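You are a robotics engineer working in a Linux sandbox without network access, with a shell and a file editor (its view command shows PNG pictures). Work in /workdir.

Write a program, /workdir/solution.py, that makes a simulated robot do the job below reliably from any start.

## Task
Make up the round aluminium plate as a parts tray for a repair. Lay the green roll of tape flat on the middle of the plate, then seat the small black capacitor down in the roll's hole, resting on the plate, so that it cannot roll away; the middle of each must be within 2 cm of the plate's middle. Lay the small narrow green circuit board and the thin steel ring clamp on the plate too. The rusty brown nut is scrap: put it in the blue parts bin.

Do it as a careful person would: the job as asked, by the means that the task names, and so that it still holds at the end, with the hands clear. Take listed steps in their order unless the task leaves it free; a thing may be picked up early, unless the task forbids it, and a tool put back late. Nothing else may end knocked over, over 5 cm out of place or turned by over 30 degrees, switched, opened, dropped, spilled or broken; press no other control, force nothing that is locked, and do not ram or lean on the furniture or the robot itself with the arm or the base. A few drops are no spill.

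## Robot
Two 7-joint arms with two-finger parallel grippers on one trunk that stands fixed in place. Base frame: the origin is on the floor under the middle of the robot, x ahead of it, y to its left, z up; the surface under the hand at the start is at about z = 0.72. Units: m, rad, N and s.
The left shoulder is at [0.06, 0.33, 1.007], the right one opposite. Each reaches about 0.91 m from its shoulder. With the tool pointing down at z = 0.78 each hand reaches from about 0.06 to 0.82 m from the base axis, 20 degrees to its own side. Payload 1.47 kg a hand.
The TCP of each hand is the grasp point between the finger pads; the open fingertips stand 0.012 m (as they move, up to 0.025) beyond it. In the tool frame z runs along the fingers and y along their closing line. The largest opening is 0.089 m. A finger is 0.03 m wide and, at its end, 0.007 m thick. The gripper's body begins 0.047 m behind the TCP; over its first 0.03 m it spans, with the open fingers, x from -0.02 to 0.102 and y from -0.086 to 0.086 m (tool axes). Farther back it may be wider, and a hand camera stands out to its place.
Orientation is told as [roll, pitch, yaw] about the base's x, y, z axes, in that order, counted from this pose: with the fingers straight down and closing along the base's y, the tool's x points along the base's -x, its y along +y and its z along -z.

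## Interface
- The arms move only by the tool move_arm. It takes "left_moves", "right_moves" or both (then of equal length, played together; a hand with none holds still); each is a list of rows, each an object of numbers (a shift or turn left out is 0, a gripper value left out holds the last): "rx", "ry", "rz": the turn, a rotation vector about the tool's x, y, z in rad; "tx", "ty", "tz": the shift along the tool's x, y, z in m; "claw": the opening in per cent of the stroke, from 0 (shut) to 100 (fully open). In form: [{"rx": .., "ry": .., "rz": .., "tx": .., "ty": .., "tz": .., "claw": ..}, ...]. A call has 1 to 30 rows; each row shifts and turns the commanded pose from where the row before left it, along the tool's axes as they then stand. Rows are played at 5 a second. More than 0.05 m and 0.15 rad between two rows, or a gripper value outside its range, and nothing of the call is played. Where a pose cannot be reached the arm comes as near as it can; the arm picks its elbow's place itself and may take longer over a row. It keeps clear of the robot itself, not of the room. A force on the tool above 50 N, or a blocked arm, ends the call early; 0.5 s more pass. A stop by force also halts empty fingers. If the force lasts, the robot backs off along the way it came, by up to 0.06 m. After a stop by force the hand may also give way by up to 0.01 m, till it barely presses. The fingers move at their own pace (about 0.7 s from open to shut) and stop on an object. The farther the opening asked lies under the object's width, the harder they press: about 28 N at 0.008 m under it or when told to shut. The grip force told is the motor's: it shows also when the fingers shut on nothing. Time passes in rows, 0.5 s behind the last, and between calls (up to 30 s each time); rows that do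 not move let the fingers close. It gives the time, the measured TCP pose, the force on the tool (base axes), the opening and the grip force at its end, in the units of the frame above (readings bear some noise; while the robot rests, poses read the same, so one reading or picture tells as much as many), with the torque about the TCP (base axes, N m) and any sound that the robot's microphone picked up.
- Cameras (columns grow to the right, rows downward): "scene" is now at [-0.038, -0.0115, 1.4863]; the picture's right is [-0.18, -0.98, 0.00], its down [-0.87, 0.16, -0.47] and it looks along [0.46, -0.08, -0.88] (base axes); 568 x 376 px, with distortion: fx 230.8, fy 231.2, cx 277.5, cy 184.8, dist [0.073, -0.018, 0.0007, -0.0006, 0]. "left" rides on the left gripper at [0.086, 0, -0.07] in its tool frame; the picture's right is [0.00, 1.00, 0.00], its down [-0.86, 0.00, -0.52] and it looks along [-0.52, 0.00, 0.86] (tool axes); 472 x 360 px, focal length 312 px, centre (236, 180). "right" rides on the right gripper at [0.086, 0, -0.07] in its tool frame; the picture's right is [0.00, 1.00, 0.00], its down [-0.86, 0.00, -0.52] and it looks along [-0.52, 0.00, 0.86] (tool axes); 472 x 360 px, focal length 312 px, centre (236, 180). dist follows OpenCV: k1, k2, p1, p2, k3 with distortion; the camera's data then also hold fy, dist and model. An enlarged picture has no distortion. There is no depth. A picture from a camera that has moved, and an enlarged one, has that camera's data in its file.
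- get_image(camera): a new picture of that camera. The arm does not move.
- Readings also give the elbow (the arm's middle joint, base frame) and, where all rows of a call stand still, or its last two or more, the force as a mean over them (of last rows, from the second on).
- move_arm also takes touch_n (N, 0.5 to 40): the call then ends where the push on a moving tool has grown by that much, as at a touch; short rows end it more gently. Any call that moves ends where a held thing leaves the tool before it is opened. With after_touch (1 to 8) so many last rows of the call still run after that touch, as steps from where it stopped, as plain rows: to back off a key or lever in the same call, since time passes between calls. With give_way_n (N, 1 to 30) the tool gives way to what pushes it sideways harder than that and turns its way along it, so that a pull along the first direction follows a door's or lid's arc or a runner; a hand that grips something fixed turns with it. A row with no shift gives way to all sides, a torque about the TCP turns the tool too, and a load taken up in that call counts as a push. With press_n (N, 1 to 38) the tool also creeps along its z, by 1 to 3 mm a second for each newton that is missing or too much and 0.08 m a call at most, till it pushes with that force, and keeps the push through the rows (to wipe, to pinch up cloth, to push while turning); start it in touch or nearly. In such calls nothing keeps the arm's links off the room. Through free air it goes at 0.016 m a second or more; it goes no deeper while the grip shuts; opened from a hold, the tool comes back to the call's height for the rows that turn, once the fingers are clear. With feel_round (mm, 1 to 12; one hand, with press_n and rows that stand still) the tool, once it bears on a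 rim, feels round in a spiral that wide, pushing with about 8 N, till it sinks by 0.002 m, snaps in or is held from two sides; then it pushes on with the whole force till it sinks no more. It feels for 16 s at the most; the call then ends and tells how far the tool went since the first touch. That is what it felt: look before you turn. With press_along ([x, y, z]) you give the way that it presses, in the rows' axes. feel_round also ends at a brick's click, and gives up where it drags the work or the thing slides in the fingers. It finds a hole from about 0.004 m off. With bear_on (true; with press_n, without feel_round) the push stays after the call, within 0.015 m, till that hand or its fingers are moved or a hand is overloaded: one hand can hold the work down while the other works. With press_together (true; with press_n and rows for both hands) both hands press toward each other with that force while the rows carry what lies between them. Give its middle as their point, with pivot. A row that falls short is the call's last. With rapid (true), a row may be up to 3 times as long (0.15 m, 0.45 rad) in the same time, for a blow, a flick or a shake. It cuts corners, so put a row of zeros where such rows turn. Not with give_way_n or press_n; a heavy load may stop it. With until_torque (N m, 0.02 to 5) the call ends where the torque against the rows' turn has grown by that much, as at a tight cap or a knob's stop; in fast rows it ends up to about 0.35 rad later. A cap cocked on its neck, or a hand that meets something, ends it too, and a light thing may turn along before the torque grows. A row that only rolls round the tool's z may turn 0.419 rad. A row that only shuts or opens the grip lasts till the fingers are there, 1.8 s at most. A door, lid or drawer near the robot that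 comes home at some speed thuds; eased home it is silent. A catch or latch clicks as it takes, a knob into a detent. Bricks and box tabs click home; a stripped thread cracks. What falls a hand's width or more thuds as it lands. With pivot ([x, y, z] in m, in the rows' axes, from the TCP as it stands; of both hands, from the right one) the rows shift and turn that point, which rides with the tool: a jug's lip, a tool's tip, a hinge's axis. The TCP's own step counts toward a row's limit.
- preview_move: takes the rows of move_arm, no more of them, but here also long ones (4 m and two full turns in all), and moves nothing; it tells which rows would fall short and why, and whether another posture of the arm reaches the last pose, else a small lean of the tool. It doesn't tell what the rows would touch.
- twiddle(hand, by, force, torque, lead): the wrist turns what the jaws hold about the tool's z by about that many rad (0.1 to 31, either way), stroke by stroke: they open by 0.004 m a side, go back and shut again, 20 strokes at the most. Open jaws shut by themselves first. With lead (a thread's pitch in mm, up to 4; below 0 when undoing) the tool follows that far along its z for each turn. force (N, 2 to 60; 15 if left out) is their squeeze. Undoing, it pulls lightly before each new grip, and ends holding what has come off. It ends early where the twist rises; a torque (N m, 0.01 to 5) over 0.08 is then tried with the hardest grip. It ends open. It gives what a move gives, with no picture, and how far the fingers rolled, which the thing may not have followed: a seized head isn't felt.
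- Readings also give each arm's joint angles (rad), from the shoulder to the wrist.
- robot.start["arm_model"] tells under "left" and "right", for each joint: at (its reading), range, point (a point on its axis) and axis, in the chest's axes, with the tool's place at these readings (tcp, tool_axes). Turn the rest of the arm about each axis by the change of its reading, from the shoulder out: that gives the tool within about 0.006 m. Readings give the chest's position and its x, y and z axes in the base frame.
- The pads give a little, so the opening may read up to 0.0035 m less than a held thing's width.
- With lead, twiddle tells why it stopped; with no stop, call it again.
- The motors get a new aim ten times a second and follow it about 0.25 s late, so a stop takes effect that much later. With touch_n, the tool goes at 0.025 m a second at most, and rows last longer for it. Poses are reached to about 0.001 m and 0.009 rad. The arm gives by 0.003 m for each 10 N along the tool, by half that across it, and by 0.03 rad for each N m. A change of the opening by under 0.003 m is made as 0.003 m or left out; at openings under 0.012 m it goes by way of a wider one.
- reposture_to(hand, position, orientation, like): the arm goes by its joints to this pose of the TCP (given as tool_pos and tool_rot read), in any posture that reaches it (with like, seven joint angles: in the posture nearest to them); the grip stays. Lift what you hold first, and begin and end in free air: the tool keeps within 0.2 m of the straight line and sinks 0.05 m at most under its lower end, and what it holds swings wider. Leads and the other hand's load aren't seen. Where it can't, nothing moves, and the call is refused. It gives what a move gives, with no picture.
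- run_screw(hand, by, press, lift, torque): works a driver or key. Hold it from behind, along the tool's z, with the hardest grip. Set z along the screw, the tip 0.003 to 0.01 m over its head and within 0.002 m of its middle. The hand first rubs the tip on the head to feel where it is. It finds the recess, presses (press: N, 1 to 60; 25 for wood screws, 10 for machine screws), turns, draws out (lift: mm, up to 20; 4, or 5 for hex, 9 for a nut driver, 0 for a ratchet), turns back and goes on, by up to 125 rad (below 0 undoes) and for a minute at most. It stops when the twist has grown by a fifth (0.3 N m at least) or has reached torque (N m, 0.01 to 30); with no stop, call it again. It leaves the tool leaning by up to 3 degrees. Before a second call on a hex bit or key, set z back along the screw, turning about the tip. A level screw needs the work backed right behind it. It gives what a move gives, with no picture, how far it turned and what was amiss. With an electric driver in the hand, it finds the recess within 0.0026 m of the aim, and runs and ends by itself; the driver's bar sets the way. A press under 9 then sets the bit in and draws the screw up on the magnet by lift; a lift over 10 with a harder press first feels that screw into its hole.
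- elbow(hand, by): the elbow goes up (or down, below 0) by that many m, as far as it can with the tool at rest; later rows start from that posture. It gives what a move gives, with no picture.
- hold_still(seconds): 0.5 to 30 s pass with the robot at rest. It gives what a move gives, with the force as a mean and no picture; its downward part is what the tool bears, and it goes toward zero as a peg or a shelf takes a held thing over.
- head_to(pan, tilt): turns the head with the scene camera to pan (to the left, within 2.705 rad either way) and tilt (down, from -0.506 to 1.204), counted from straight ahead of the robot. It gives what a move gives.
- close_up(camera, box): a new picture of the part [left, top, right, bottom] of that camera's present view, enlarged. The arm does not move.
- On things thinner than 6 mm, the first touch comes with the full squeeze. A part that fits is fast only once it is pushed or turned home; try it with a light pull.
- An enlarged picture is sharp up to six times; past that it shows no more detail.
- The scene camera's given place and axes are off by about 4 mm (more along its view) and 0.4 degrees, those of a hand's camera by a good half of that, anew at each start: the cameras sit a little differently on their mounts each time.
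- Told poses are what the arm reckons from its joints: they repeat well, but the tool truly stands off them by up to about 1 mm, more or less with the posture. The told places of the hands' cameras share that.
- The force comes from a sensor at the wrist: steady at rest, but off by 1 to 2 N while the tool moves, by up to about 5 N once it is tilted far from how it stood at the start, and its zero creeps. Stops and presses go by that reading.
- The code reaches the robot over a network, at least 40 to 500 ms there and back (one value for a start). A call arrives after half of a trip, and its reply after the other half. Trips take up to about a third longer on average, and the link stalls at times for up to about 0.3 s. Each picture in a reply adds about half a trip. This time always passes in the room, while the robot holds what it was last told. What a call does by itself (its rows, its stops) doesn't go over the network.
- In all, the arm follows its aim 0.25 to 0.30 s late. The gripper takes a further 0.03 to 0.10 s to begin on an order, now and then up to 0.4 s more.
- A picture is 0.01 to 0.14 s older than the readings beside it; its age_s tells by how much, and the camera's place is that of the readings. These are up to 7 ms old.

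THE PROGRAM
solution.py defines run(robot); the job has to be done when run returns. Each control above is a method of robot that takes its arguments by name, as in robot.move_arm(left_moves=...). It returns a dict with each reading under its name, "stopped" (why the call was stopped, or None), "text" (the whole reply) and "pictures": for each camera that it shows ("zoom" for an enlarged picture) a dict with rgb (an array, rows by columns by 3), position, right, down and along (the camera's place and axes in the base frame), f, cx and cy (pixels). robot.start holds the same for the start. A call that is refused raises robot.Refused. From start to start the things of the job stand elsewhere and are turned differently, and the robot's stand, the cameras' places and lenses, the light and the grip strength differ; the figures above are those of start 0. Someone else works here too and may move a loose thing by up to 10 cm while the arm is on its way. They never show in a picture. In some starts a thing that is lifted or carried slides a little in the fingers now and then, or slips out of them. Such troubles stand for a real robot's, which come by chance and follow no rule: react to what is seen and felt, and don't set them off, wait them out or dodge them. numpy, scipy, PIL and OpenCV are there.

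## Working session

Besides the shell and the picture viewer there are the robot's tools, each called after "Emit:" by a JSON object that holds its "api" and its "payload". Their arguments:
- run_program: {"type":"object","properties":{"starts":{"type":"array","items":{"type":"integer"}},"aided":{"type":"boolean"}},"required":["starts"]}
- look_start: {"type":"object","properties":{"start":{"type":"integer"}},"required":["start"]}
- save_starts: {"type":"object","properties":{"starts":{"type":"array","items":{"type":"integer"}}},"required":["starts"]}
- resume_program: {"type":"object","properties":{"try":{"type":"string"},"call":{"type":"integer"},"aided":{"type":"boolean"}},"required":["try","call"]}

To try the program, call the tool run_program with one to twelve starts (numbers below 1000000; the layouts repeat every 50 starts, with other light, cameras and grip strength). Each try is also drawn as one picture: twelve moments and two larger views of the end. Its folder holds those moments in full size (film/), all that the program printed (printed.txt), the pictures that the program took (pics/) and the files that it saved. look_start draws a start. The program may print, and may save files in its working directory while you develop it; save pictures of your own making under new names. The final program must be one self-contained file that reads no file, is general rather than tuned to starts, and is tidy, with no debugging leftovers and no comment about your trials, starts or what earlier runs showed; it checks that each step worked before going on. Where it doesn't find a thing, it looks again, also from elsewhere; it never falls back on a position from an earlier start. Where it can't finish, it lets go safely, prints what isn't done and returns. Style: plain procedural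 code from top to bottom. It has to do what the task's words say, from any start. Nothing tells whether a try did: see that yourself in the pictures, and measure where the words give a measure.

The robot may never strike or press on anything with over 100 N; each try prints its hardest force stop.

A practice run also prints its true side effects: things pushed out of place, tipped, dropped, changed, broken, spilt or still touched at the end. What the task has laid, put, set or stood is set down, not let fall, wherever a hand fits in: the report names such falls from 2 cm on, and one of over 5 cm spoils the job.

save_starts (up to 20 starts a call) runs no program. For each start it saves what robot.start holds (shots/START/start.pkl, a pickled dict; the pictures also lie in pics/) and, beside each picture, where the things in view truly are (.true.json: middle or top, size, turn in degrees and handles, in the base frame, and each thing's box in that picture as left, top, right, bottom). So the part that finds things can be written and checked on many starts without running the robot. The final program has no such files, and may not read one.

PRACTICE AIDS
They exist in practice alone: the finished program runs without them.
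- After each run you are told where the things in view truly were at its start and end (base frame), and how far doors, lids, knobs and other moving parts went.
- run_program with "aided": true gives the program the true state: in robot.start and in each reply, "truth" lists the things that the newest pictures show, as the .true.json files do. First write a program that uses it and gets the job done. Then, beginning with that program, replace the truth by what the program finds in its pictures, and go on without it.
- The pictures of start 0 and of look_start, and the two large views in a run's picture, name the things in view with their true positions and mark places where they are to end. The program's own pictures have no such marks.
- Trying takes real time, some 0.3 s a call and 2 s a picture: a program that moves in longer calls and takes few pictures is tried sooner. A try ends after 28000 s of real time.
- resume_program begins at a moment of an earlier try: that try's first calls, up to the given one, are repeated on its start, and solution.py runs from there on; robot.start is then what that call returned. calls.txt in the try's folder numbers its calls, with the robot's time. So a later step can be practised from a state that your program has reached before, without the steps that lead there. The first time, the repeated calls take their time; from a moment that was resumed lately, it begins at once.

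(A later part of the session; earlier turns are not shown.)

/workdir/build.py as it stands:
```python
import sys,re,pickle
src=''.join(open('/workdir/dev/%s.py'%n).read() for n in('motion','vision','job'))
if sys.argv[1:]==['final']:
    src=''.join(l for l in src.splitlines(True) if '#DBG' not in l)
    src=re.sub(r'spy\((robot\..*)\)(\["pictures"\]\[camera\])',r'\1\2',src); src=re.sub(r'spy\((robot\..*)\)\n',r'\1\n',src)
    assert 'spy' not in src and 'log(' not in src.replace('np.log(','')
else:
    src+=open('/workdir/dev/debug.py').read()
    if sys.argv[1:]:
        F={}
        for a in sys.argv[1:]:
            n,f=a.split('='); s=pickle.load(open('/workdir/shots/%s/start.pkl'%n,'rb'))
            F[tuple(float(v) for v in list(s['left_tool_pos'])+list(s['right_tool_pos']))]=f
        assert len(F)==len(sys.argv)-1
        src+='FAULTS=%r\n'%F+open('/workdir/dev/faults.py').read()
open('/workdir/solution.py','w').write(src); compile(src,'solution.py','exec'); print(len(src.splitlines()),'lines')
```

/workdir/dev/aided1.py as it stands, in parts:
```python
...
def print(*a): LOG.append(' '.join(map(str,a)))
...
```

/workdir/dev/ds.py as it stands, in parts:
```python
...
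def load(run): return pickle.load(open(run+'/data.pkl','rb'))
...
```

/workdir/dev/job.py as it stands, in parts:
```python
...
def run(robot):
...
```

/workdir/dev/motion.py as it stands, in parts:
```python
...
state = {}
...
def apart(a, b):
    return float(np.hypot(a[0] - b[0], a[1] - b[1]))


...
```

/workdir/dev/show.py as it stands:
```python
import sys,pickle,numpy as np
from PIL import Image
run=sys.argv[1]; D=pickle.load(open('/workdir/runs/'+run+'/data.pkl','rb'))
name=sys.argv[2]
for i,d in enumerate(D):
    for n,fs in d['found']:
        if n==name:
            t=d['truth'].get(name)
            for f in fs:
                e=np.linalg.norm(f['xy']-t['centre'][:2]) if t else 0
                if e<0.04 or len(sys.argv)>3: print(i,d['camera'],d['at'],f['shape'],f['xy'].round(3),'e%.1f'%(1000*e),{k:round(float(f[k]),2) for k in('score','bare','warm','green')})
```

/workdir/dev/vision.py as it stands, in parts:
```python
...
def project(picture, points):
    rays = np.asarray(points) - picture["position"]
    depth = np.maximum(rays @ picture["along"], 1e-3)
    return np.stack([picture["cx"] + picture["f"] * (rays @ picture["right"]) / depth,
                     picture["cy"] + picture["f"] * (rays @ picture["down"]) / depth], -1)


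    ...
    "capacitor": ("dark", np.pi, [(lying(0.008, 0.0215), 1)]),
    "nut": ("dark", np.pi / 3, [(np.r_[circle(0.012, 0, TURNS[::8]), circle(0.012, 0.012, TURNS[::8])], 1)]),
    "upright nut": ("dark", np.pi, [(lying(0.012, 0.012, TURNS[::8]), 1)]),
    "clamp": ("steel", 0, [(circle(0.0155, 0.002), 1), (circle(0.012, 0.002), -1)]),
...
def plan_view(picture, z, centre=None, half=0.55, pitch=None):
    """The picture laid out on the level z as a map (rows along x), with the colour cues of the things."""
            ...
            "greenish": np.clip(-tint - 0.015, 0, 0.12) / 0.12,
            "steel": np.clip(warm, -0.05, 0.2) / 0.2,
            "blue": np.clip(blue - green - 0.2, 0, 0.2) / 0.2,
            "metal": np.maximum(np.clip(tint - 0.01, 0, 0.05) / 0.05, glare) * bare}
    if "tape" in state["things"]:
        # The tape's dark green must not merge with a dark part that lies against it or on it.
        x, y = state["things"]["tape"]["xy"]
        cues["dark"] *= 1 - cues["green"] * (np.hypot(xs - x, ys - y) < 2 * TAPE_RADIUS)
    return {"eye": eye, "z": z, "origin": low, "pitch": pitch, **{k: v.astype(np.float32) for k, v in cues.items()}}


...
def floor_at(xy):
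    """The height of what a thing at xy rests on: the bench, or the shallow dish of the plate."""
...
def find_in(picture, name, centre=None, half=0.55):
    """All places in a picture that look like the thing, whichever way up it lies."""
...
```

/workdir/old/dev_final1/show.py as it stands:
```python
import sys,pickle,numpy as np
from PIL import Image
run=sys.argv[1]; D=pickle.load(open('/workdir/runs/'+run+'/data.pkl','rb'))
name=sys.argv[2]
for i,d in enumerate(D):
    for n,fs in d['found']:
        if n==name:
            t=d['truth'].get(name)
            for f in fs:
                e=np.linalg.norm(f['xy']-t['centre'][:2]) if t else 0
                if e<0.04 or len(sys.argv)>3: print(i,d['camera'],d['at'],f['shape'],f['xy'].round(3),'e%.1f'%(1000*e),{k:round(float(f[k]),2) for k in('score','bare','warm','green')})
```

View /workdir/runs/028_start46/film.png

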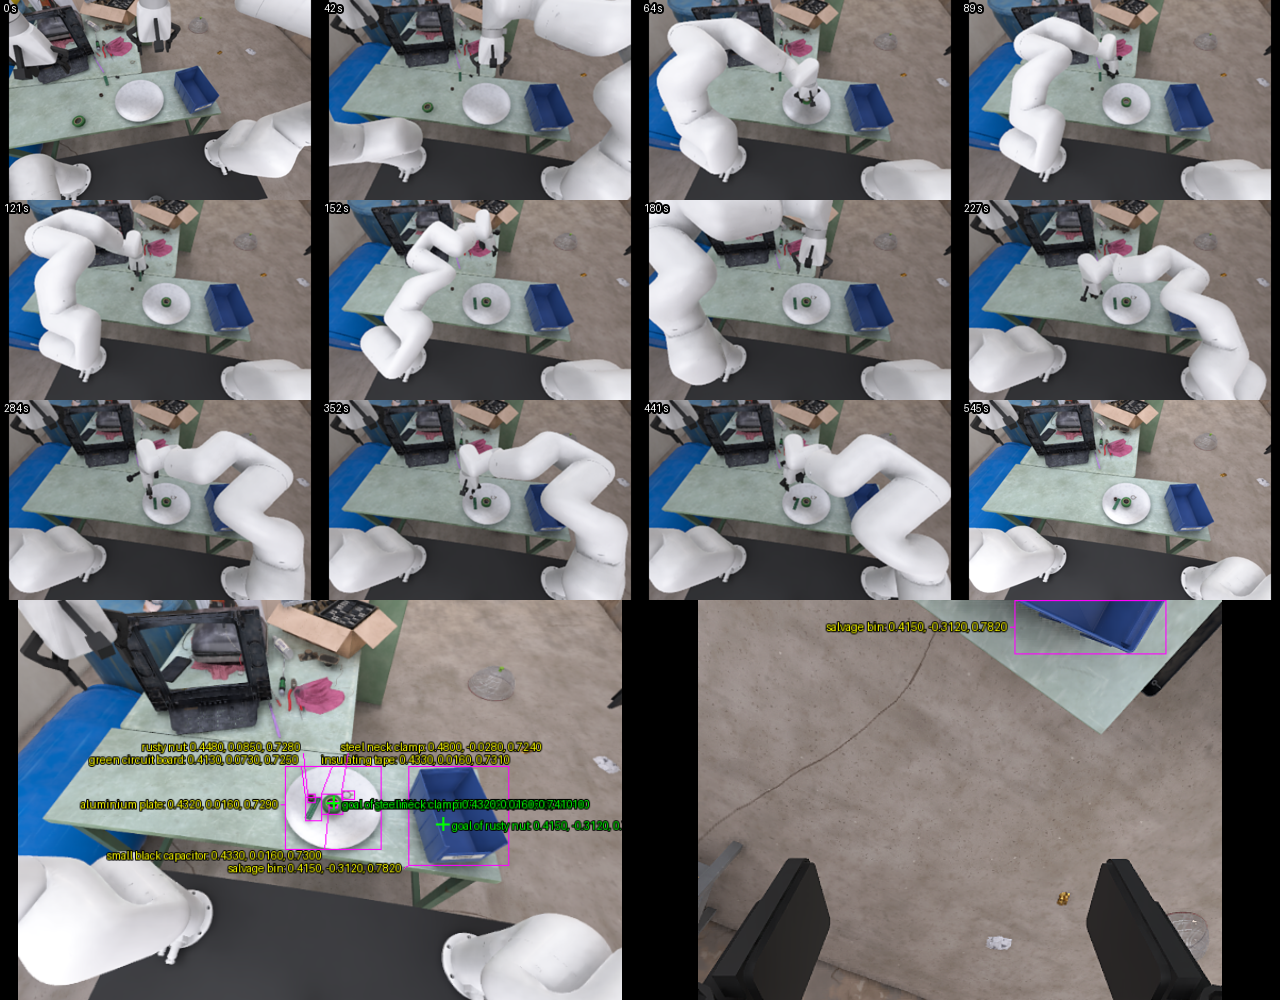

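```bash
cd /workdir; head -c 1500 runs/028_start46/calls.txt; echo; wc -l runs/028_start46/calls.txt; ls runs/028_start46/pics | wc -l; cut -c1-110 runs/028_start46/calls.txt | sed -n 105,285p | awk '{printf "%s | ", $0} NR%2==0 {print ""}' | cut -c1-200 | head -10
```

```text
1 3.1 s move_arm
2 5.8 s move_arm
3 8.2 s reposture_to
4 9.7 s head_to
5 10.0 s get_image
6 10.4 s close_up
7 11.3 s close_up
8 11.8 s close_up
9 12.2 s close_up
10 12.7 s close_up
11 13.1 s close_up
12 13.6 s close_up
13 36.0 s close_up
14 38.4 s move_arm
15 38.7 s get_image
16 41.7 s move_arm
17 42.0 s get_image
18 42.6 s close_up
19 46.9 s move_arm
20 49.8 s move_arm
21 50.1 s get_image
22 51.7 s move_arm
23 52.0 s get_image
24 55.2 s move_arm
25 56.3 s move_arm
26 58.2 s move_arm
27 60.1 s move_arm
28 63.5 s move_arm
29 63.8 s close_up
30 67.6 s move_arm
31 68.9 s move_arm
32 70.5 s move_arm
33 71.9 s move_arm
34 73.1 s move_arm
35 75.2 s move_arm
36 75.5 s get_image
37 76.0 s close_up
38 82.3 s move_arm
39 82.6 s get_image
40 85.1 s move_arm
41 85.4 s get_image
42 88.6 s move_arm
43 89.8 s move_arm
44 91.3 s move_arm
45 93.1 s move_arm
46 96.8 s move_arm
47 97.1 s get_image
48 98.3 s move_arm
49 98.7 s get_image
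50 101.8 s move_arm
51 103.0 s move_arm
52 104.7 s move_arm
53 105.7 s move_arm
54 106.9 s move_arm
55 112.2 s move_arm
56 112.5 s get_image
57 113.0 s close_up
58 117.8 s move_arm
59 118.1 s get_image
60 121.5 s move_arm
61 121.7 s get_image
62 125.1 s move_arm
63 126.1 s move_arm
64 127.5 s move_arm
65 129.4 s move_arm
66 132.2 s move_arm
67 132.6 s close_up
68 136.3 s move_arm
69 137.6 s move_arm
70 139.2 s move_arm
71 140.6 s move_arm
72 141.8 s move_arm
73 143.8 s move_arm
74 144.2 s get_image
75 144.7 s close_up
76 151.7 s move_arm
77 152.0 s get_image
78 1
281 runs/028_start46/calls.txt
190
105 202.0 s move_arm | 106 203.6 s move_arm | 
107 204.9 s move_arm | 108 206.5 s move_arm | 
109 209.3 s move_arm | 110 214.2 s move_arm | 
111 215.8 s move_arm | 112 216.1 s get_image | 
113 218.7 s move_arm | 114 219.0 s get_image | 
115 222.6 s move_arm | 116 223.6 s move_arm | 
117 225.1 s move_arm | 118 226.9 s move_arm | 
119 229.7 s move_arm | 120 230.9 s move_arm | 
121 232.6 s move_arm | 122 233.7 s move_arm | 
123 234.9 s move_arm | 124 236.2 s move_arm | 
```

```bash
cd /workdir && python3 build.py && sed -n 124,140p runs/028_start46/calls.txt | tr '\n' '|'; ls runs/028_start46/pics | grep png | sed -n 28,50p | tr '\n' ' '
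```

```text
1201 lines
124 236.2 s move_arm|125 239.6 s move_arm|126 239.9 s get_image|127 243.8 s move_arm|128 244.1 s get_image|129 249.0 s move_arm|130 249.3 s get_image|131 251.4 s move_arm|132 255.2 s move_arm|133 255.5 s get_image|134 258.7 s move_arm|135 259.0 s get_image|136 262.7 s move_arm|137 263.0 s get_image|138 264.9 s move_arm|139 268.6 s move_arm|140 268.9 s get_image|076_left.png 083_zoom.png 092_left.png 093_zoom.png 096_left.png 098_left.png 105_zoom.png 114_left.png 115_zoom.png 117_left.png 119_left.png 125_zoom.png 137_right.png 139_right.png 153_right.png 155_right.png 157_right.png 161_right.png 163_right.png 165_right.png 168_right.png 171_right.png 174_right.png 
```

Emit:
{"api": "resume_program", "payload": {"try": "028_start46", "call": 125, "aided": true}}

```text
start 46: the program ran to its end; ended at 440 s after 103 calls; force stops 0; side effects: none; picture: runs/029_start46/film.png
truly, at the start (base frame, m): insulating tape middle [0.346, 0.36, 0.729], turned -177.0 degrees; aluminium plate middle [0.432, 0.015, 0.729], turned -85.0 degrees; small black capacitor middle [0.634, 0.146, 0.728], turned 58.0 degrees; green circuit board middle [0.617, 0.22, 0.723], turned 13.0 degrees; steel neck clamp middle [0.767, 0.032, 0.722], turned 108.0 degrees; rusty nut middle [0.505, 0.249, 0.726], turned 164.0 degrees; salvage bin middle [0.415, -0.312, 0.782], turned -78.0 degrees
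truly, at the end (base frame, m): insulating tape middle [0.433, 0.016, 0.731], turned -174.0 degrees; aluminium plate middle [0.432, 0.015, 0.729], turned -85.0 degrees; small black capacitor middle [0.433, 0.016, 0.73], turned 56.0 degrees; green circuit board middle [0.416, 0.083, 0.725], turned 10.0 degrees; steel neck clamp middle [0.48, -0.028, 0.724], turned 101.0 degrees; rusty nut middle [0.38, -0.319, 0.73], turned -49.0 degrees; salvage bin middle [0.415, -0.312, 0.783], turned -78.0 degrees
truly, parts that move: pliers handle turns from 0 (shut) to 32 (open) degrees: 0.1 at the start, 0.1 to 0.1 on the way, 0.1 at the end
```

```bash
cd /workdir && cut -c1-220 runs/029_start46/log.txt; python3 - <<'EOF'
import glob,cv2,numpy as np
F=[f for f in sorted(glob.glob('runs/028_start46/pics/*_right.png')) if int(f.split('/')[-1][:3])>=150]
print(len(F),[f.split('/')[-1][:3] for f in F])
T=[]
for f in F[:36]:
    t=cv2.resize(cv2.imread(f),(236,180),interpolation=cv2.INTER_AREA); cv2.putText(t,f.split('/')[-1][:3],(4,16),0,0.5,(0,0,255),1); T.append(t)
while len(T)%6: T.append(np.zeros_like(T[0]))
cv2.imwrite('v/x.png',np.vstack([np.hstack(T[i:i+6]) for i in range(0,len(T),6)]))
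EOF
```

```text
survey {'plate': (([0.432, 0.019]), 0.95, 'e3.7'), 'bin': (([ 0.416, -0.309]), 0.87, 'e3.5'), 'nut': (([0.452, 0.122]), 0.84, 'e4.9'), 'tape': (([0.432, 0.019]), 0.85, 'e4.3'), 'board': (([0.415, 0.088]), 0.99, 'e4.7'), 
  measure bin e0.4
  measure plate e1.1
    hole black 0.63
  plate e1.1 {'tape': (0.98, 0.002, 'e1.5'), 'board': (1.0, 0.07, 'e1.5'), 'clamp': (0.81, 0.063, 'e0.4')} ['board', 'capacitor', 'clamp', 'tape']
nut try 1 t=271
  search nut
  search nut
  search nut
  search nut
  search nut
  search nut
    hover nut 0.83 e1.8 ('right', 'yaw -0.26 lean 0.00 cost 3.33 open 0.035 w 0.021')
    again nut 0.71 moved 0.2 mm 0.04
  floor 0.7326466666666667 0.7248502969418111 uphill 0.0072 [0.998, 0.703, -0.173, 1.682, 0.164, 0.77, -2.135]
  width 0.0128 1.8 ahead -0.0007
  !! pick failed 0.0128 None
  !! LOST nut [0.4534 0.1186 0.7613] None
nut try 2 t=350
  search nut
    hover nut 0.73 e1.5 ('right', 'yaw -0.30 lean 0.00 cost 3.67 open 0.035 w 0.021')
    again nut 0.58 moved 0.3 mm 0.00
  floor 0.73218 0.7243545260032963 uphill 0.0072 [1.033, 0.707, -0.218, 1.686, 0.208, 0.775, -2.124]
  width 0.0125 0.0 ahead -0.0005
  !! pick failed 0.0125 None
  !! LOST nut [0.4533 0.1157 0.7605] None
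nut try 3 t=374
  search nut
    hover nut 0.70 e1.5 ('right', 'yaw -0.35 lean 0.00 cost 4.18 open 0.035 w 0.021')
    again nut 0.54 moved 0.5 mm 0.00
  floor 0.7315466666666667 0.7238141932487204 uphill 0.0070 [1.066, 0.702, -0.253, 1.707, 0.23, 0.759, -2.086]
  width 0.0216 24.9 ahead -0.0006
    (truth: nut moved [0.454, 0.112, 0.73] -> [0.379, -0.319, 0.875] tilt 9)
    bin held 0.37 [-7.4 -2.6] 0.0
  lower nut touch 2.5 mm 0.0211
  measure bin e1.4
  bin e1.4 area mm2 388
  measure plate e1.2
    hole black 0.68
  plate e1.2 {'tape': (0.99, 0.001, 'e0.7'), 'board': (1.0, 0.069, 'e1.0'), 'clamp': (0.71, 0.062, 'e1.0')} ['board', 'capacitor', 'clamp', 'nut', 'tape']
   reposture right [1.477, -1.084, -0.864, 1.735, -0.88, 2.079, -1.71]
     -> [-0.361, -0.267, -0.026, 1.822, -0.009, 1.588, -2.531] None
END ['board', 'capacitor', 'clamp', 'nut', 'tape'] t=440 {'left': (0.15, ([0., 0., 0.])), 'right': (0.6, ([ 1.6,  0.4, -1.8]))}
53 ['153', '155', '157', '161', '163', '165', '168', '171', '174', '177', '179', '187', '189', '192', '194', '198', '200', '203', '205', '209', '211', '213', '222', '225', '227', '229', '238', '241', '244', '247', '249', '251', '259', '261', '264', '266', '270', '272', '275', '277', '281', '283', '286', '288', '292', '294', '297', '299', '301', '309', '311', '314', '320']
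```

View /workdir/v/x.png

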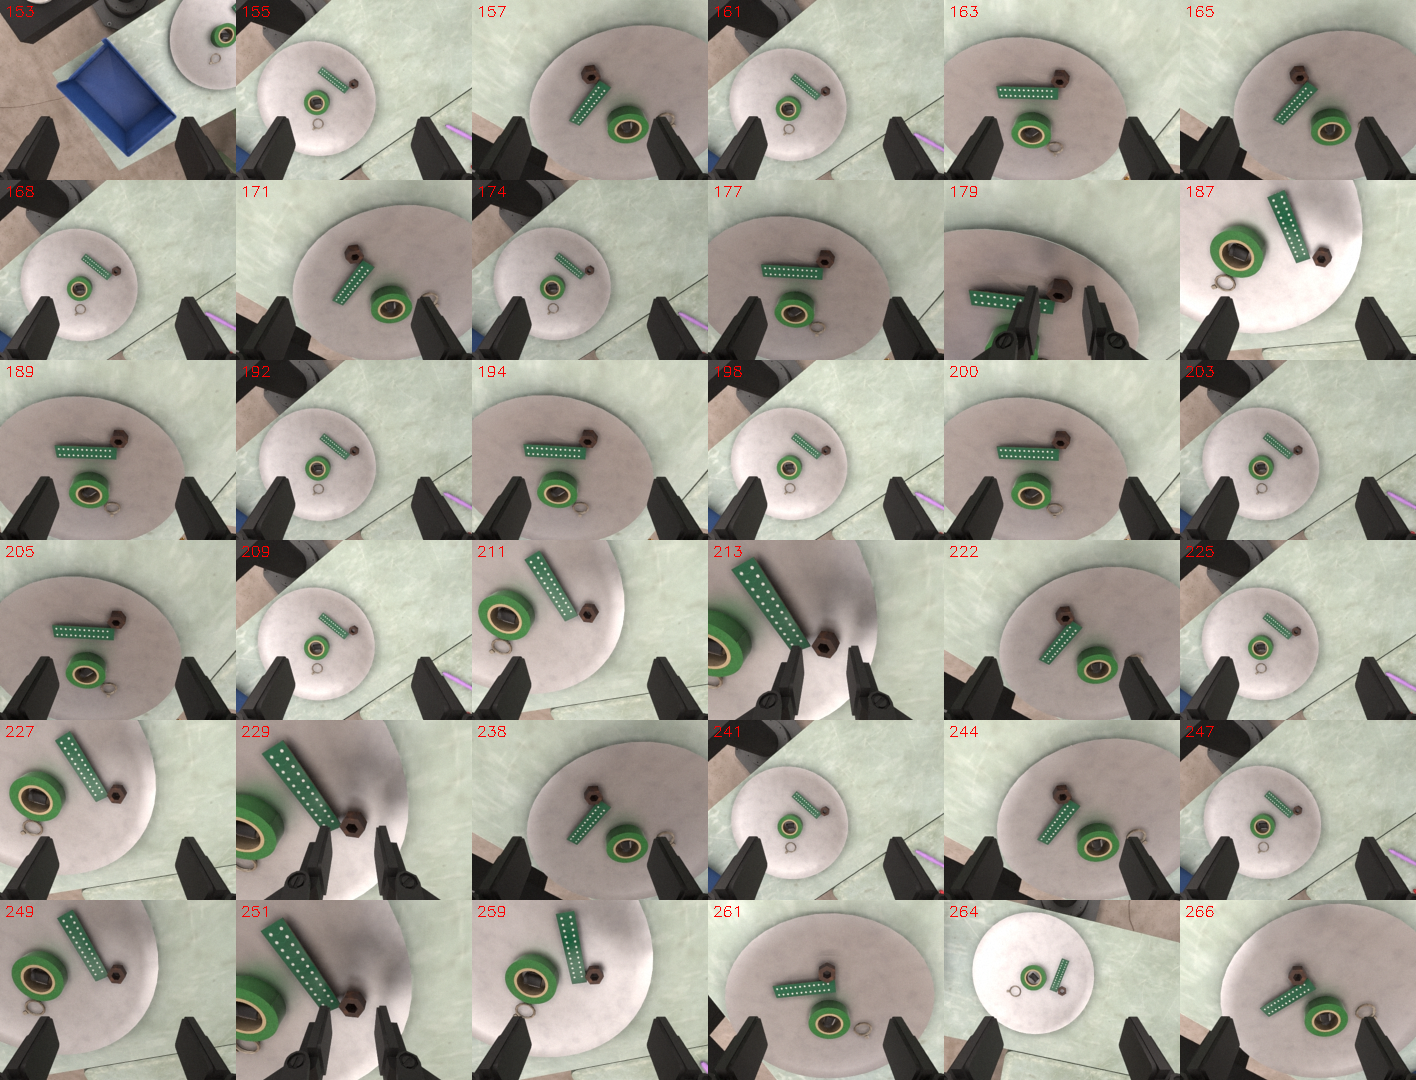

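```bash
cd /workdir && python3 dev/show.py 029_start46 nut | head -40; python3 - <<'EOF'
import pickle,numpy as np,cv2
def note(*a):pass
exec(open('/workdir/dev/motion.py').read()); exec(open('/workdir/dev/vision.py').read())
D=pickle.load(open('runs/029_start46/data.pkl','rb'))
T=[]
for i,d in enumerate(D):
    if d['camera']=='right' and 'nut' in [n for n,_ in d['found']] and d['pic']['position'][2]<0.95 and len(T)<3 and i%4==0:
        p=dict(d['pic'],clear=d['pic']['clear'].astype(np.float32)); c=np.array(d['truth']['nut']['centre'][:2])
        state['things']={'plate':{'xy':d['plate']}}
        v=plan_view(p,0.727,c,0.2)
        print(i,v['dark'].shape)
        r=lambda a:cv2.resize(np.dstack([np.clip(a*255,0,255).astype(np.uint8)]*3),(300,300))
        T.append(np.hstack([cv2.resize(p['rgb'][...,::-1],(400,300)),r(v['dark']*v['seen']),r(v['bare']),r(v['warm']*2+.3)]))
cv2.imwrite('v/x.png',np.vstack(T))
EOF
```

```text
1 scene 0 nut [0.452 0.122] e4.9 {'score': 0.76, 'bare': 0.91, 'warm': 0.12, 'green': 0.0}
1 scene 0 upright nut [0.45  0.121] e5.9 {'score': 0.75, 'bare': 0.9, 'warm': 0.14, 'green': 0.0}
2 scene 0 nut [0.452 0.122] e4.9 {'score': 0.84, 'bare': 0.88, 'warm': 0.19, 'green': 0.0}
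2 scene 0 nut [0.444 0.094] e25.0 {'score': 0.63, 'bare': 0.77, 'warm': -0.22, 'green': 0.75}
2 scene 0 upright nut [0.45  0.121] e5.8 {'score': 0.79, 'bare': 0.93, 'warm': 0.19, 'green': 0.0}
2 scene 0 upright nut [0.442 0.09 ] e29.4 {'score': 0.63, 'bare': 0.85, 'warm': -0.27, 'green': 0.97}
3 scene 0 nut [0.452 0.122] e5.1 {'score': 0.82, 'bare': 0.89, 'warm': 0.2, 'green': 0.0}
3 scene 0 nut [0.443 0.094] e25.2 {'score': 0.65, 'bare': 0.77, 'warm': -0.23, 'green': 0.83}
3 scene 0 upright nut [0.45  0.121] e5.9 {'score': 0.77, 'bare': 0.93, 'warm': 0.19, 'green': 0.0}
3 scene 0 upright nut [0.442 0.09 ] e29.3 {'score': 0.64, 'bare': 0.87, 'warm': -0.27, 'green': 0.99}
12 right 6 nut [0.456 0.119] e2.7 {'score': 0.41, 'bare': 0.76, 'warm': 0.34, 'green': 0.0}
12 right 6 nut [0.449 0.094] e23.6 {'score': 0.27, 'bare': 0.7, 'warm': -0.12, 'green': 0.92}
12 right 6 upright nut [0.457 0.123] e6.7 {'score': 0.4, 'bare': 0.8, 'warm': 0.23, 'green': 0.0}
12 right 6 upright nut [0.452 0.098] e19.6 {'score': 0.3, 'bare': 0.52, 'warm': -0.26, 'green': 1.0}
13 right 7 nut [0.454 0.119] e1.6 {'score': 0.67, 'bare': 0.95, 'warm': 0.23, 'green': 0.0}
13 right 7 upright nut [0.454 0.118] e1.4 {'score': 0.46, 'bare': 0.92, 'warm': 0.25, 'green': 0.0}
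14 right 7 nut [0.456 0.12 ] e3.2 {'score': 0.42, 'bare': 0.75, 'warm': 0.3, 'green': 0.0}
14 right 7 upright nut [0.458 0.122] e6.8 {'score': 0.41, 'bare': 0.75, 'warm': 0.29, 'green': 0.0}
15 right 8 nut [0.454 0.118] e1.5 {'score': 0.7, 'bare': 0.95, 'warm': 0.22, 'green': 0.0}
15 right 8 upright nut [0.454 0.119] e1.7 {'score': 0.46, 'bare': 0.93, 'warm': 0.25, 'green': 0.0}
16 right 8 nut [0.454 0.12 ] e2.9 {'score': 0.44, 'bare': 0.81, 'warm': 0.32, 'green': 0.0}
16 right 8 nut [0.447 0.094] e23.9 {'score': 0.3, 'bare': 0.66, 'warm': -0.2, 'green': 0.91}
16 right 8 nut [0.422 0.094] e39.9 {'score': 0.22, 'bare': 0.56, 'warm': -0.13, 'green': 0.64}
16 right 8 upright nut [0.454 0.124] e6.5 {'score': 0.4, 'bare': 0.76, 'warm': 0.3, 'green': 0.0}
16 right 8 upright nut [0.449 0.098] e19.3 {'score': 0.33, 'bare': 0.53, 'warm': -0.27, 'green': 1.0}
16 right 8 upright nut [0.421 0.094] e39.9 {'score': 0.22, 'bare': 0.58, 'warm': -0.15, 'green': 0.65}
17 right 9 nut [0.454 0.118] e1.4 {'score': 0.69, 'bare': 0.95, 'warm': 0.23, 'green': 0.0}
17 right 9 upright nut [0.454 0.118] e0.7 {'score': 0.47, 'bare': 0.91, 'warm': 0.26, 'green': 0.0}
18 right 9 nut [0.456 0.12 ] e3.3 {'score': 0.43, 'bare': 0.76, 'warm': 0.28, 'green': 0.0}
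18 right 9 nut [0.45  0.094] e23.1 {'score': 0.28, 'bare': 0.59, 'warm': -0.18, 'green': 0.82}
18 right 9 upright nut [0.459 0.122] e7.0 {'score': 0.42, 'bare': 0.76, 'warm': 0.3, 'green': 0.0}
18 right 9 upright nut [0.452 0.095] e22.4 {'score': 0.32, 'bare': 0.66, 'warm': -0.27, 'green': 0.99}
19 right 10 nut [0.454 0.119] e1.6 {'score': 0.68, 'bare': 0.93, 'warm': 0.24, 'green': 0.0}
19 right 10 upright nut [0.454 0.119] e1.7 {'score': 0.47, 'bare': 0.92, 'warm': 0.26, 'green': 0.0}
20 right 10 nut [0.455 0.12 ] e2.7 {'score': 0.43, 'bare': 0.81, 'warm': 0.33, 'green': 0.0}
20 right 10 nut [0.447 0.095] e23.0 {'score': 0.28, 'bare': 0.59, 'warm': -0.14, 'green': 0.91}
20 right 10 upright nut [0.454 0.123] e6.3 {'score': 0.39, 'bare': 0.77, 'warm': 0.31, 'green': 0.0}
20 right 10 upright nut [0.45  0.098] e19.5 {'score': 0.28, 'bare': 0.49, 'warm': -0.23, 'green': 0.95}
21 right 11 nut [0.454 0.119] e1.5 {'score': 0.68, 'bare': 0.93, 'warm': 0.23, 'green': 0.0}
21 right 11 upright nut [0.454 0.118] e1.1 {'score': 0.47, 'bare': 0.91, 'warm': 0.25, 'green': 0.0}
12 (604, 435)
16 (550, 484)
20 (569, 478)
```

View /workdir/v/x.png

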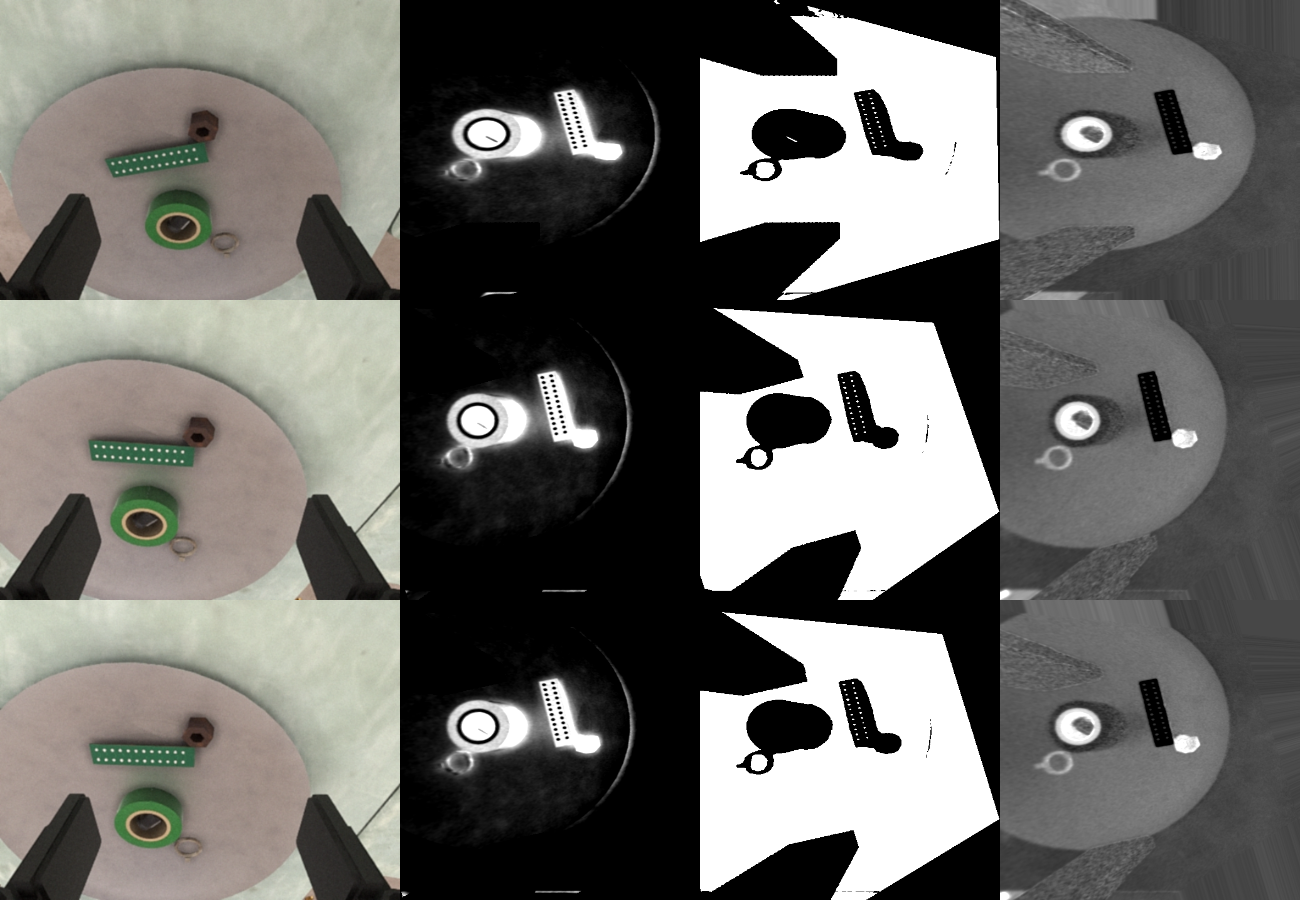

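```bash
cd /workdir
cat > dev/nutev2.py <<'EOF'
import sys,pickle,glob,numpy as np
from multiprocessing import Pool
exec(open('/workdir/dev/motion.py').read()); exec(open(sys.argv[1]).read())
cv2.setNumThreads(1)
n=sys.argv[2]; ALL=[]
def note(n,p,f): ALL[:]=f
def one(run):
    try: D=pickle.load(open(run+'/data.pkl','rb'))
    except Exception: return []
    rows=[]; last=[]
    for i,d in enumerate(D):
        t=d['truth'].get(n)
        if n not in {n for n,_ in d['found']} or not t: continue
        p=dict(d['pic'],clear=d['pic']['clear'].astype(np.float32)); c=np.array(t['centre'])
        key=(p['position'].round(2).tolist(),p['along'].round(1).tolist(),round(p['f']),c.round(3).tolist(),round(p['cx']))
        if key in last: continue
        last.append(key)
        state['things']={'plate':{'xy':d['plate']}} if d['plate'] is not None else {}
        tp=np.array(d['truth']['tape']['centre'][:2]); state['things']['tape']={'xy':tp,'floor':floor_at(tp)}
        uv=project(p,c); h,w=p['rgb'].shape[:2]; vis=15<uv[0]<w-15 and 15<uv[1]<h-15 and p['clear'][int(uv[1]),int(uv[0])]>0 and c[2]<0.76
        dist=np.linalg.norm(c-p['position'])
        ok=find_in(p,n,*((None,0.55) if d['camera']=='scene' or dist>0.3 else (c[:2],0.2)))
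        ids={id(f) for f in ok}
        rows.append(dict(run=run.split('/')[-1],i=i,name=n,cam=d['camera'],vis=vis,dist=dist,near=apart(c,tp)<0.14,t=t,
            cands=[dict({k:v for k,v in f.items() if k!='view'},ok=id(f) in ids,e=1000*apart(f['xy'],c)) for f in ALL]))
    return rows
runs=[r for g in sys.argv[4:] for r in sorted(glob.glob('/workdir/runs/'+g+'*'))]
with Pool(2) as P: rows=sum(P.map(one,runs,1),[])
pickle.dump(rows,open(sys.argv[3],'wb'))
EOF
cat > dev/nutrep.py <<'EOF'
import pickle,sys,numpy as np
key=lambda f:f['score']+.3*f['bare']+.02*(' ' not in f['shape'])
for fn in sys.argv[1:]:
    rows=pickle.load(open(fn,'rb')); print('=====',fn)
    for kind,sel in (('scene',lambda r:r['cam']=='scene'),('high',lambda r:r['cam']!='scene' and r['dist']>.27),('hover',lambda r:r['cam']!='scene' and r['dist']<=.27)):
        for near in (False,True):
            R=[r for r in rows if sel(r) and r['vis'] and r['near']==near]
            tp=[max([f for f in r['cands'] if f['e']<15],key=lambda f:f['ok']+key(f),default=None) for r in R]
            good=[f for f in tp if f and f['ok']]
            if not good: continue
            ye=[abs((f['yaw']-np.radians(r['t'].get('turn',r['t'].get('yaw',0)))+np.pi/6)%(np.pi/3)-np.pi/6) for f,r in zip(tp,R) if f and f['ok'] and ' ' not in f['shape'] and r['t']['tilt']<5]
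            print('%-5s %s n %3d ok %3d'%(kind,'plate' if near else 'bench',len(tp),len(good)),'score',np.percentile([f['score'] for f in tp if f],[0,5,25,50]).round(2),'e',np.percentile([f['e'] for f in good],[50,90,100]).round(1),'yaw',np.percentile(ye,[50,90,100]).round(2) if ye else '',
                  'wrong pose',sum((' ' in f['shape'])!=(60<r['t']['tilt']<120) for f,r in zip(tp,R) if f and f['ok']))
        fp=sorted([(round(f['score'],2),r['run'][-7:],r['i'],f['xy'].round(2).tolist()) for r in rows if sel(r) for f in r['cands'] if f['ok'] and f['e']>40],reverse=True)
        print('    FP',len(fp),fp[:3])
EOF
python3 -c "
import pickle;D=pickle.load(open('runs/029_start46/data.pkl','rb'));print(D[3]['truth']['nut'])"
sed 's/"nut": ("dark"/"nut": ("rust"/; s/    return {"eye": eye, "z": z/    cues["rust"] = cues["dark"] * np.clip(warm + 0.05, 0, 0.2) \/ 0.2\n    return {"eye": eye, "z": z/' dev/vision.py > /tmp/visB.py; diff dev/vision.py /tmp/visB.py
(time python3 dev/nutev2.py dev/vision.py nut /tmp/nA.pkl 023 026 027 029 ; python3 dev/nutev2.py /tmp/visB.py nut /tmp/nB.pkl 023 026 027 029) 2>&1 | tail -4; python3 dev/nutrep.py /tmp/nA.pkl /tmp/nB.pkl
```

```text
{'name': 'rusty nut', 'centre': [0.454, 0.117, 0.731], 'size': [0.024, 0.021, 0.012], 'yaw': 110.0, 'tilt': 18, 'foot_top_z': [0.72, 0.741]}
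112c112
<     "nut": ("dark", np.pi / 3, [(np.r_[circle(0.012, 0, TURNS[::8]), circle(0.012, 0.012, TURNS[::8])], 1)]),
---
>     "nut": ("rust", np.pi / 3, [(np.r_[circle(0.012, 0, TURNS[::8]), circle(0.012, 0.012, TURNS[::8])], 1)]),
171a172
>     cues["rust"] = cues["dark"] * np.clip(warm + 0.05, 0, 0.2) / 0.2

real	2m2.411s
user	3m50.837s
sys	0m2.209s
===== /tmp/nA.pkl
scene bench n  50 ok  45 score [0.48 0.71 0.81 0.85] e [ 7.9 12.6 13.3] yaw [0.5  0.52 0.52] wrong pose 0
scene plate n  37 ok  37 score [0.7  0.75 0.82 0.86] e [ 5.8 14.8 15. ] yaw [0.51 0.52 0.52] wrong pose 2
    FP 13 [(0.55, 'start13', 5, [0.19, 0.51]), (0.48, 'start11', 7, [0.96, 0.29]), (0.48, 'start11', 7, [0.96, 0.29])]
high  bench n   4 ok   4 score [0.61 0.61 0.63 0.73] e [0.9 1.2 1.3] yaw [0.51 0.51 0.51] wrong pose 0
high  plate n  12 ok  12 score [0.65 0.65 0.68 0.82] e [1.  2.4 2.8] yaw [0.5  0.51 0.51] wrong pose 0
    FP 0 []
hover bench n  75 ok  75 score [0.7  0.75 0.85 0.88] e [1.  1.8 3.3] yaw [0.51 0.52 0.52] wrong pose 0
hover plate n  44 ok  37 score [0.37 0.41 0.66 0.75] e [1.2 2.1 2.6] yaw [0.51 0.52 0.52] wrong pose 0
    FP 0 []
===== /tmp/nB.pkl
scene bench n  50 ok  45 score [0.52 0.72 0.88 0.91] e [ 7.1 12.3 13.7] yaw [0.48 0.51 0.52] wrong pose 6
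scene plate n  37 ok  37 score [0.54 0.63 0.79 0.87] e [ 6.2 12.6 15. ] yaw [0.48 0.52 0.52] wrong pose 7
    FP 13 [(0.55, 'start13', 5, [0.19, 0.51]), (0.54, 'start15', 5, [0.18, 0.52]), (0.48, 'start11', 7, [0.96, 0.29])]
high  bench n   4 ok   4 score [0.61 0.61 0.63 0.74] e [1.  1.4 1.4] yaw [0.51 0.51 0.51] wrong pose 0
high  plate n  12 ok  12 score [0.75 0.75 0.82 0.83] e [0.9 2.2 2.9] yaw [0.49 0.5  0.51] wrong pose 0
    FP 0 []
hover bench n  75 ok  75 score [0.7  0.84 0.9  0.93] e [1.1 1.5 3. ] yaw [0.51 0.52 0.52] wrong pose 0
hover plate n  44 ok  44 score [0.63 0.66 0.75 0.89] e [1.4 2.2 2.5] yaw [0.51 0.52 0.52] wrong pose 0
    FP 0 []
```

```bash
cd /workdir && python3 - <<'EOF'
def edit(path,pairs):
    s=open(path).read()
    for a,b in pairs:
        assert s.count(a)==1,(path,a,s.count(a))
        s=s.replace(a,b)
    open(path,'w').write(s)
edit('dev/vision.py',[('"nut": ("dark", np.pi / 3','"nut": ("rust", np.pi / 3'),('"upright nut": ("dark"','"upright nut": ("rust"'),
('''    return {"eye": eye, "z": z''','''    cues["rust"] = cues["dark"] * np.clip(warm + 0.05, 0, 0.2) / 0.2
    return {"eye": eye, "z": z''')])
EOF
python3 dev/nutev2.py dev/vision.py nut /tmp/nC.pkl 012 013 014 022 023 026 027 029; python3 dev/nutev2.py dev/vision.py capacitor /tmp/cC.pkl 012 013 014 022 023 026 027;  python3 dev/nutrep.py /tmp/nC.pkl /tmp/cC.pkl; python3 - <<'EOF'
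import pickle
for fn in('/tmp/nC.pkl','/tmp/cC.pkl'):
  print(fn)
  for r in pickle.load(open(fn,'rb')):
    if r['vis'] and r['cam']!='scene':
        f=max([f for f in r['cands'] if f['e']<15],key=lambda f:f['ok']+f['score'],default=None)
        if not f or not f['ok'] or f['score']<0.5: print('  ',r['run'],r['i'],round(r['dist'],2),r['t']['centre'],r['t']['tilt'],f and {k:round(float(f[k]),2) for k in('score','bare','warm','green','e','ok')})
EOF
```

```text
===== /tmp/nC.pkl
scene bench n 130 ok 125 score [0.52 0.7  0.89 0.92] e [ 6.1 11.8 13.7] yaw [0.49 0.52 0.52] wrong pose 18
scene plate n  72 ok  72 score [0.67 0.72 0.83 0.89] e [ 6.7 12.4 15. ] yaw [0.49 0.52 0.52] wrong pose 12
    FP 143 [(0.59, '_start9', 7, [0.81, 0.23]), (0.59, '_start9', 7, [0.81, 0.23]), (0.58, 'start59', 4, [0.81, 0.23])]
high  bench n   6 ok   6 score [0.62 0.67 0.8  0.82] e [1.1 2.4 3.3] yaw [0.51 0.51 0.51] wrong pose 1
high  plate n  12 ok  12 score [0.67 0.72 0.82 0.83] e [1.1 2.3 2.9] yaw [0.49 0.5  0.51] wrong pose 0
    FP 0 []
hover bench n 209 ok 209 score [0.65 0.75 0.9  0.93] e [ 1.1  3.1 11.4] yaw [0.51 0.52 0.52] wrong pose 15
hover plate n  73 ok  73 score [0.63 0.66 0.8  0.88] e [1.4 2.1 2.5] yaw [0.5  0.52 0.52] wrong pose 3
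    FP 2 [(0.52, 'start24', 368, [0.81, 0.18]), (0.5, 'start25', 38, [0.86, 0.23])]
===== /tmp/cC.pkl
scene bench n 167 ok 159 score [0.42 0.52 0.63 0.68] e [ 5.6 12.  15. ] yaw [0.02 0.05 0.2 ] wrong pose 0
scene plate n  55 ok  51 score [0.48 0.51 0.61 0.64] e [ 6.9  9.5 10. ] yaw [0.01 0.07 0.15] wrong pose 0
    FP 69 [(0.61, 'start20', 7, [0.97, 0.24]), (0.6, 'start58', 7, [0.97, 0.25]), (0.6, 'start32', 7, [0.98, 0.29])]
high  bench n  17 ok   9 score [0.37 0.39 0.4  0.44] e [2.6 3.  3.7] yaw [0.04 0.05 0.05] wrong pose 4
high  plate n  17 ok  17 score [0.58 0.6  0.67 0.69] e [1.3 2.4 2.8] yaw [0.04 0.07 0.08] wrong pose 0
    FP 5 [(0.52, 'start26', 63, [0.42, 0.5]), (0.46, 'start20', 22, [0.08, 0.46]), (0.45, 'start82', 20, [0.61, -0.03])]
hover bench n 129 ok 124 score [0.35 0.53 0.67 0.73] e [1.4 3.2 9. ] yaw [0.01 0.02 0.22] wrong pose 7
hover plate n 153 ok 147 score [0.4  0.49 0.57 0.67] e [ 1.6  2.7 10.8] yaw [0.01 0.06 0.35] wrong pose 41
    FP 2 [(0.46, 'start19', 33, [0.32, 0.02]), (0.45, 'start19', 33, [0.31, 0.01])]
/tmp/nC.pkl
/tmp/cC.pkl
   012_start1 22 0.14 [0.371, -0.004, 0.73] 0 {'score': 0.4, 'bare': 0.63, 'warm': -0.02, 'green': 0.0, 'e': 11.14, 'ok': 0.0}
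   012_start1 39 0.14 [0.371, -0.004, 0.73] 0 {'score': 0.41, 'bare': 0.64, 'warm': -0.0, 'green': 0.0, 'e': 11.5, 'ok': 0.0}
   012_start1 56 0.14 [0.371, -0.004, 0.73] 0 {'score': 0.49, 'bare': 0.65, 'warm': -0.01, 'green': 0.0, 'e': 9.89, 'ok': 1.0}
   012_start1 57 0.2 [0.371, -0.004, 0.73] 0 {'score': 0.48, 'bare': 0.71, 'warm': -0.04, 'green': 0.0, 'e': 4.39, 'ok': 1.0}
   012_start1 58 0.2 [0.371, -0.004, 0.73] 0 {'score': 0.49, 'bare': 0.72, 'warm': -0.04, 'green': 0.0, 'e': 1.41, 'ok': 1.0}
   012_start1 60 0.2 [0.371, -0.004, 0.73] 0 {'score': 0.48, 'bare': 0.72, 'warm': -0.03, 'green': 0.0, 'e': 1.63, 'ok': 1.0}
   012_start1 62 0.2 [0.371, -0.004, 0.73] 0 {'score': 0.48, 'bare': 0.74, 'warm': -0.03, 'green': 0.0, 'e': 4.63, 'ok': 1.0}
   012_start1 89 0.14 [0.371, -0.004, 0.73] 0 {'score': 0.41, 'bare': 0.32, 'warm': -0.02, 'green': 0.0, 'e': 1.9, 'ok': 0.0}
   012_start1 99 0.14 [0.371, -0.004, 0.73] 0 {'score': 0.4, 'bare': 0.64, 'warm': -0.02, 'green': 0.0, 'e': 11.42, 'ok': 0.0}
   012_start2 28 0.15 [0.411, 0.021, 0.73] 18 {'score': 0.51, 'bare': 0.45, 'warm': -0.02, 'green': 0.0, 'e': 0.56, 'ok': 0.0}
   012_start2 42 0.15 [0.411, 0.021, 0.73] 18 {'score': 0.5, 'bare': 0.52, 'warm': -0.02, 'green': 0.0, 'e': 1.9, 'ok': 1.0}
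   012_start20 21 0.21 [0.235, 0.199, 0.728] 54 None
   012_start4 128 0.12 [0.413, 0.013, 0.749] 0 {'score': 0.56, 'bare': 0.44, 'warm': -0.0, 'green': 0.0, 'e': 0.71, 'ok': 0.0}
   013_start2 21 0.2 [0.411, 0.02, 0.73] 0 {'score': 0.48, 'bare': 0.82, 'warm': -0.04, 'green': 0.0, 'e': 1.96, 'ok': 1.0}
   022_start56 21 0.2 [0.268, 0.146, 0.728] 1 {'score': 0.35, 'bare': 1.0, 'warm': -0.03, 'green': 0.0, 'e': 1.64, 'ok': 0.0}
   023_start16 26 0.2 [0.398, 0.029, 0.73] 18 {'score': 0.5, 'bare': 0.73, 'warm': -0.03, 'green': 0.0, 'e': 3.24, 'ok': 1.0}
   023_start33 25 0.2 [0.509, 0.17, 0.728] 66 {'score': 0.35, 'bare': 1.0, 'warm': -0.02, 'green': 0.0, 'e': 11.87, 'ok': 0.0}
   023_start33 26 0.41 [0.509, 0.17, 0.728] 66 {'score': 0.37, 'bare': 1.0, 'warm': -0.0, 'green': 0.0, 'e': 2.68, 'ok': 0.0}
   023_start33 37 0.41 [0.509, 0.17, 0.728] 66 {'score': 0.43, 'bare': 0.86, 'warm': -0.02, 'green': 0.0, 'e': 2.73, 'ok': 1.0}
   023_start33 38 0.2 [0.509, 0.17, 0.728] 66 {'score': 0.37, 'bare': 1.0, 'warm': -0.01, 'green': 0.0, 'e': 1.91, 'ok': 0.0}
   023_start33 39 0.4 [0.509, 0.17, 0.728] 66 {'score': 0.4, 'bare': 1.0, 'warm': -0.03, 'green': 0.0, 'e': 6.82, 'ok': 0.0}
   023_start33 50 0.41 [0.509, 0.17, 0.728] 66 {'score': 0.43, 'bare': 0.87, 'warm': -0.02, 'green': 0.0, 'e': 2.64, 'ok': 1.0}
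   023_start33 52 0.4 [0.509, 0.17, 0.728] 66 {'score': 0.4, 'bare': 1.0, 'warm': 0.0, 'green': 0.0, 'e': 3.07, 'ok': 0.0}
   023_start33 65 0.4 [0.509, 0.17, 0.728] 66 {'score': 0.39, 'bare': 1.0, 'warm': -0.03, 'green': 0.0, 'e': 6.57, 'ok': 0.0}
   023_start33 77 0.45 [0.509, 0.17, 0.728] 66 None
   023_start33 78 0.47 [0.509, 0.17, 0.728] 66 None
   023_start33 94 0.45 [0.509, 0.17, 0.728] 66 None
   023_start33 108 0.41 [0.509, 0.17, 0.728] 66 {'score': 0.45, 'bare': 0.87, 'warm': -0.02, 'green': 0.0, 'e': 3.7, 'ok': 1.0}
   023_start33 109 0.2 [0.509, 0.17, 0.728] 66 {'score': 0.39, 'bare': 1.0, 'warm': -0.0, 'green': 0.0, 'e': 0.97, 'ok': 0.0}
   023_start33 123 0.4 [0.509, 0.17, 0.728] 66 {'score': 0.4, 'bare': 1.0, 'warm': -0.02, 'green': 0.0, 'e': 7.8, 'ok': 0.0}
```

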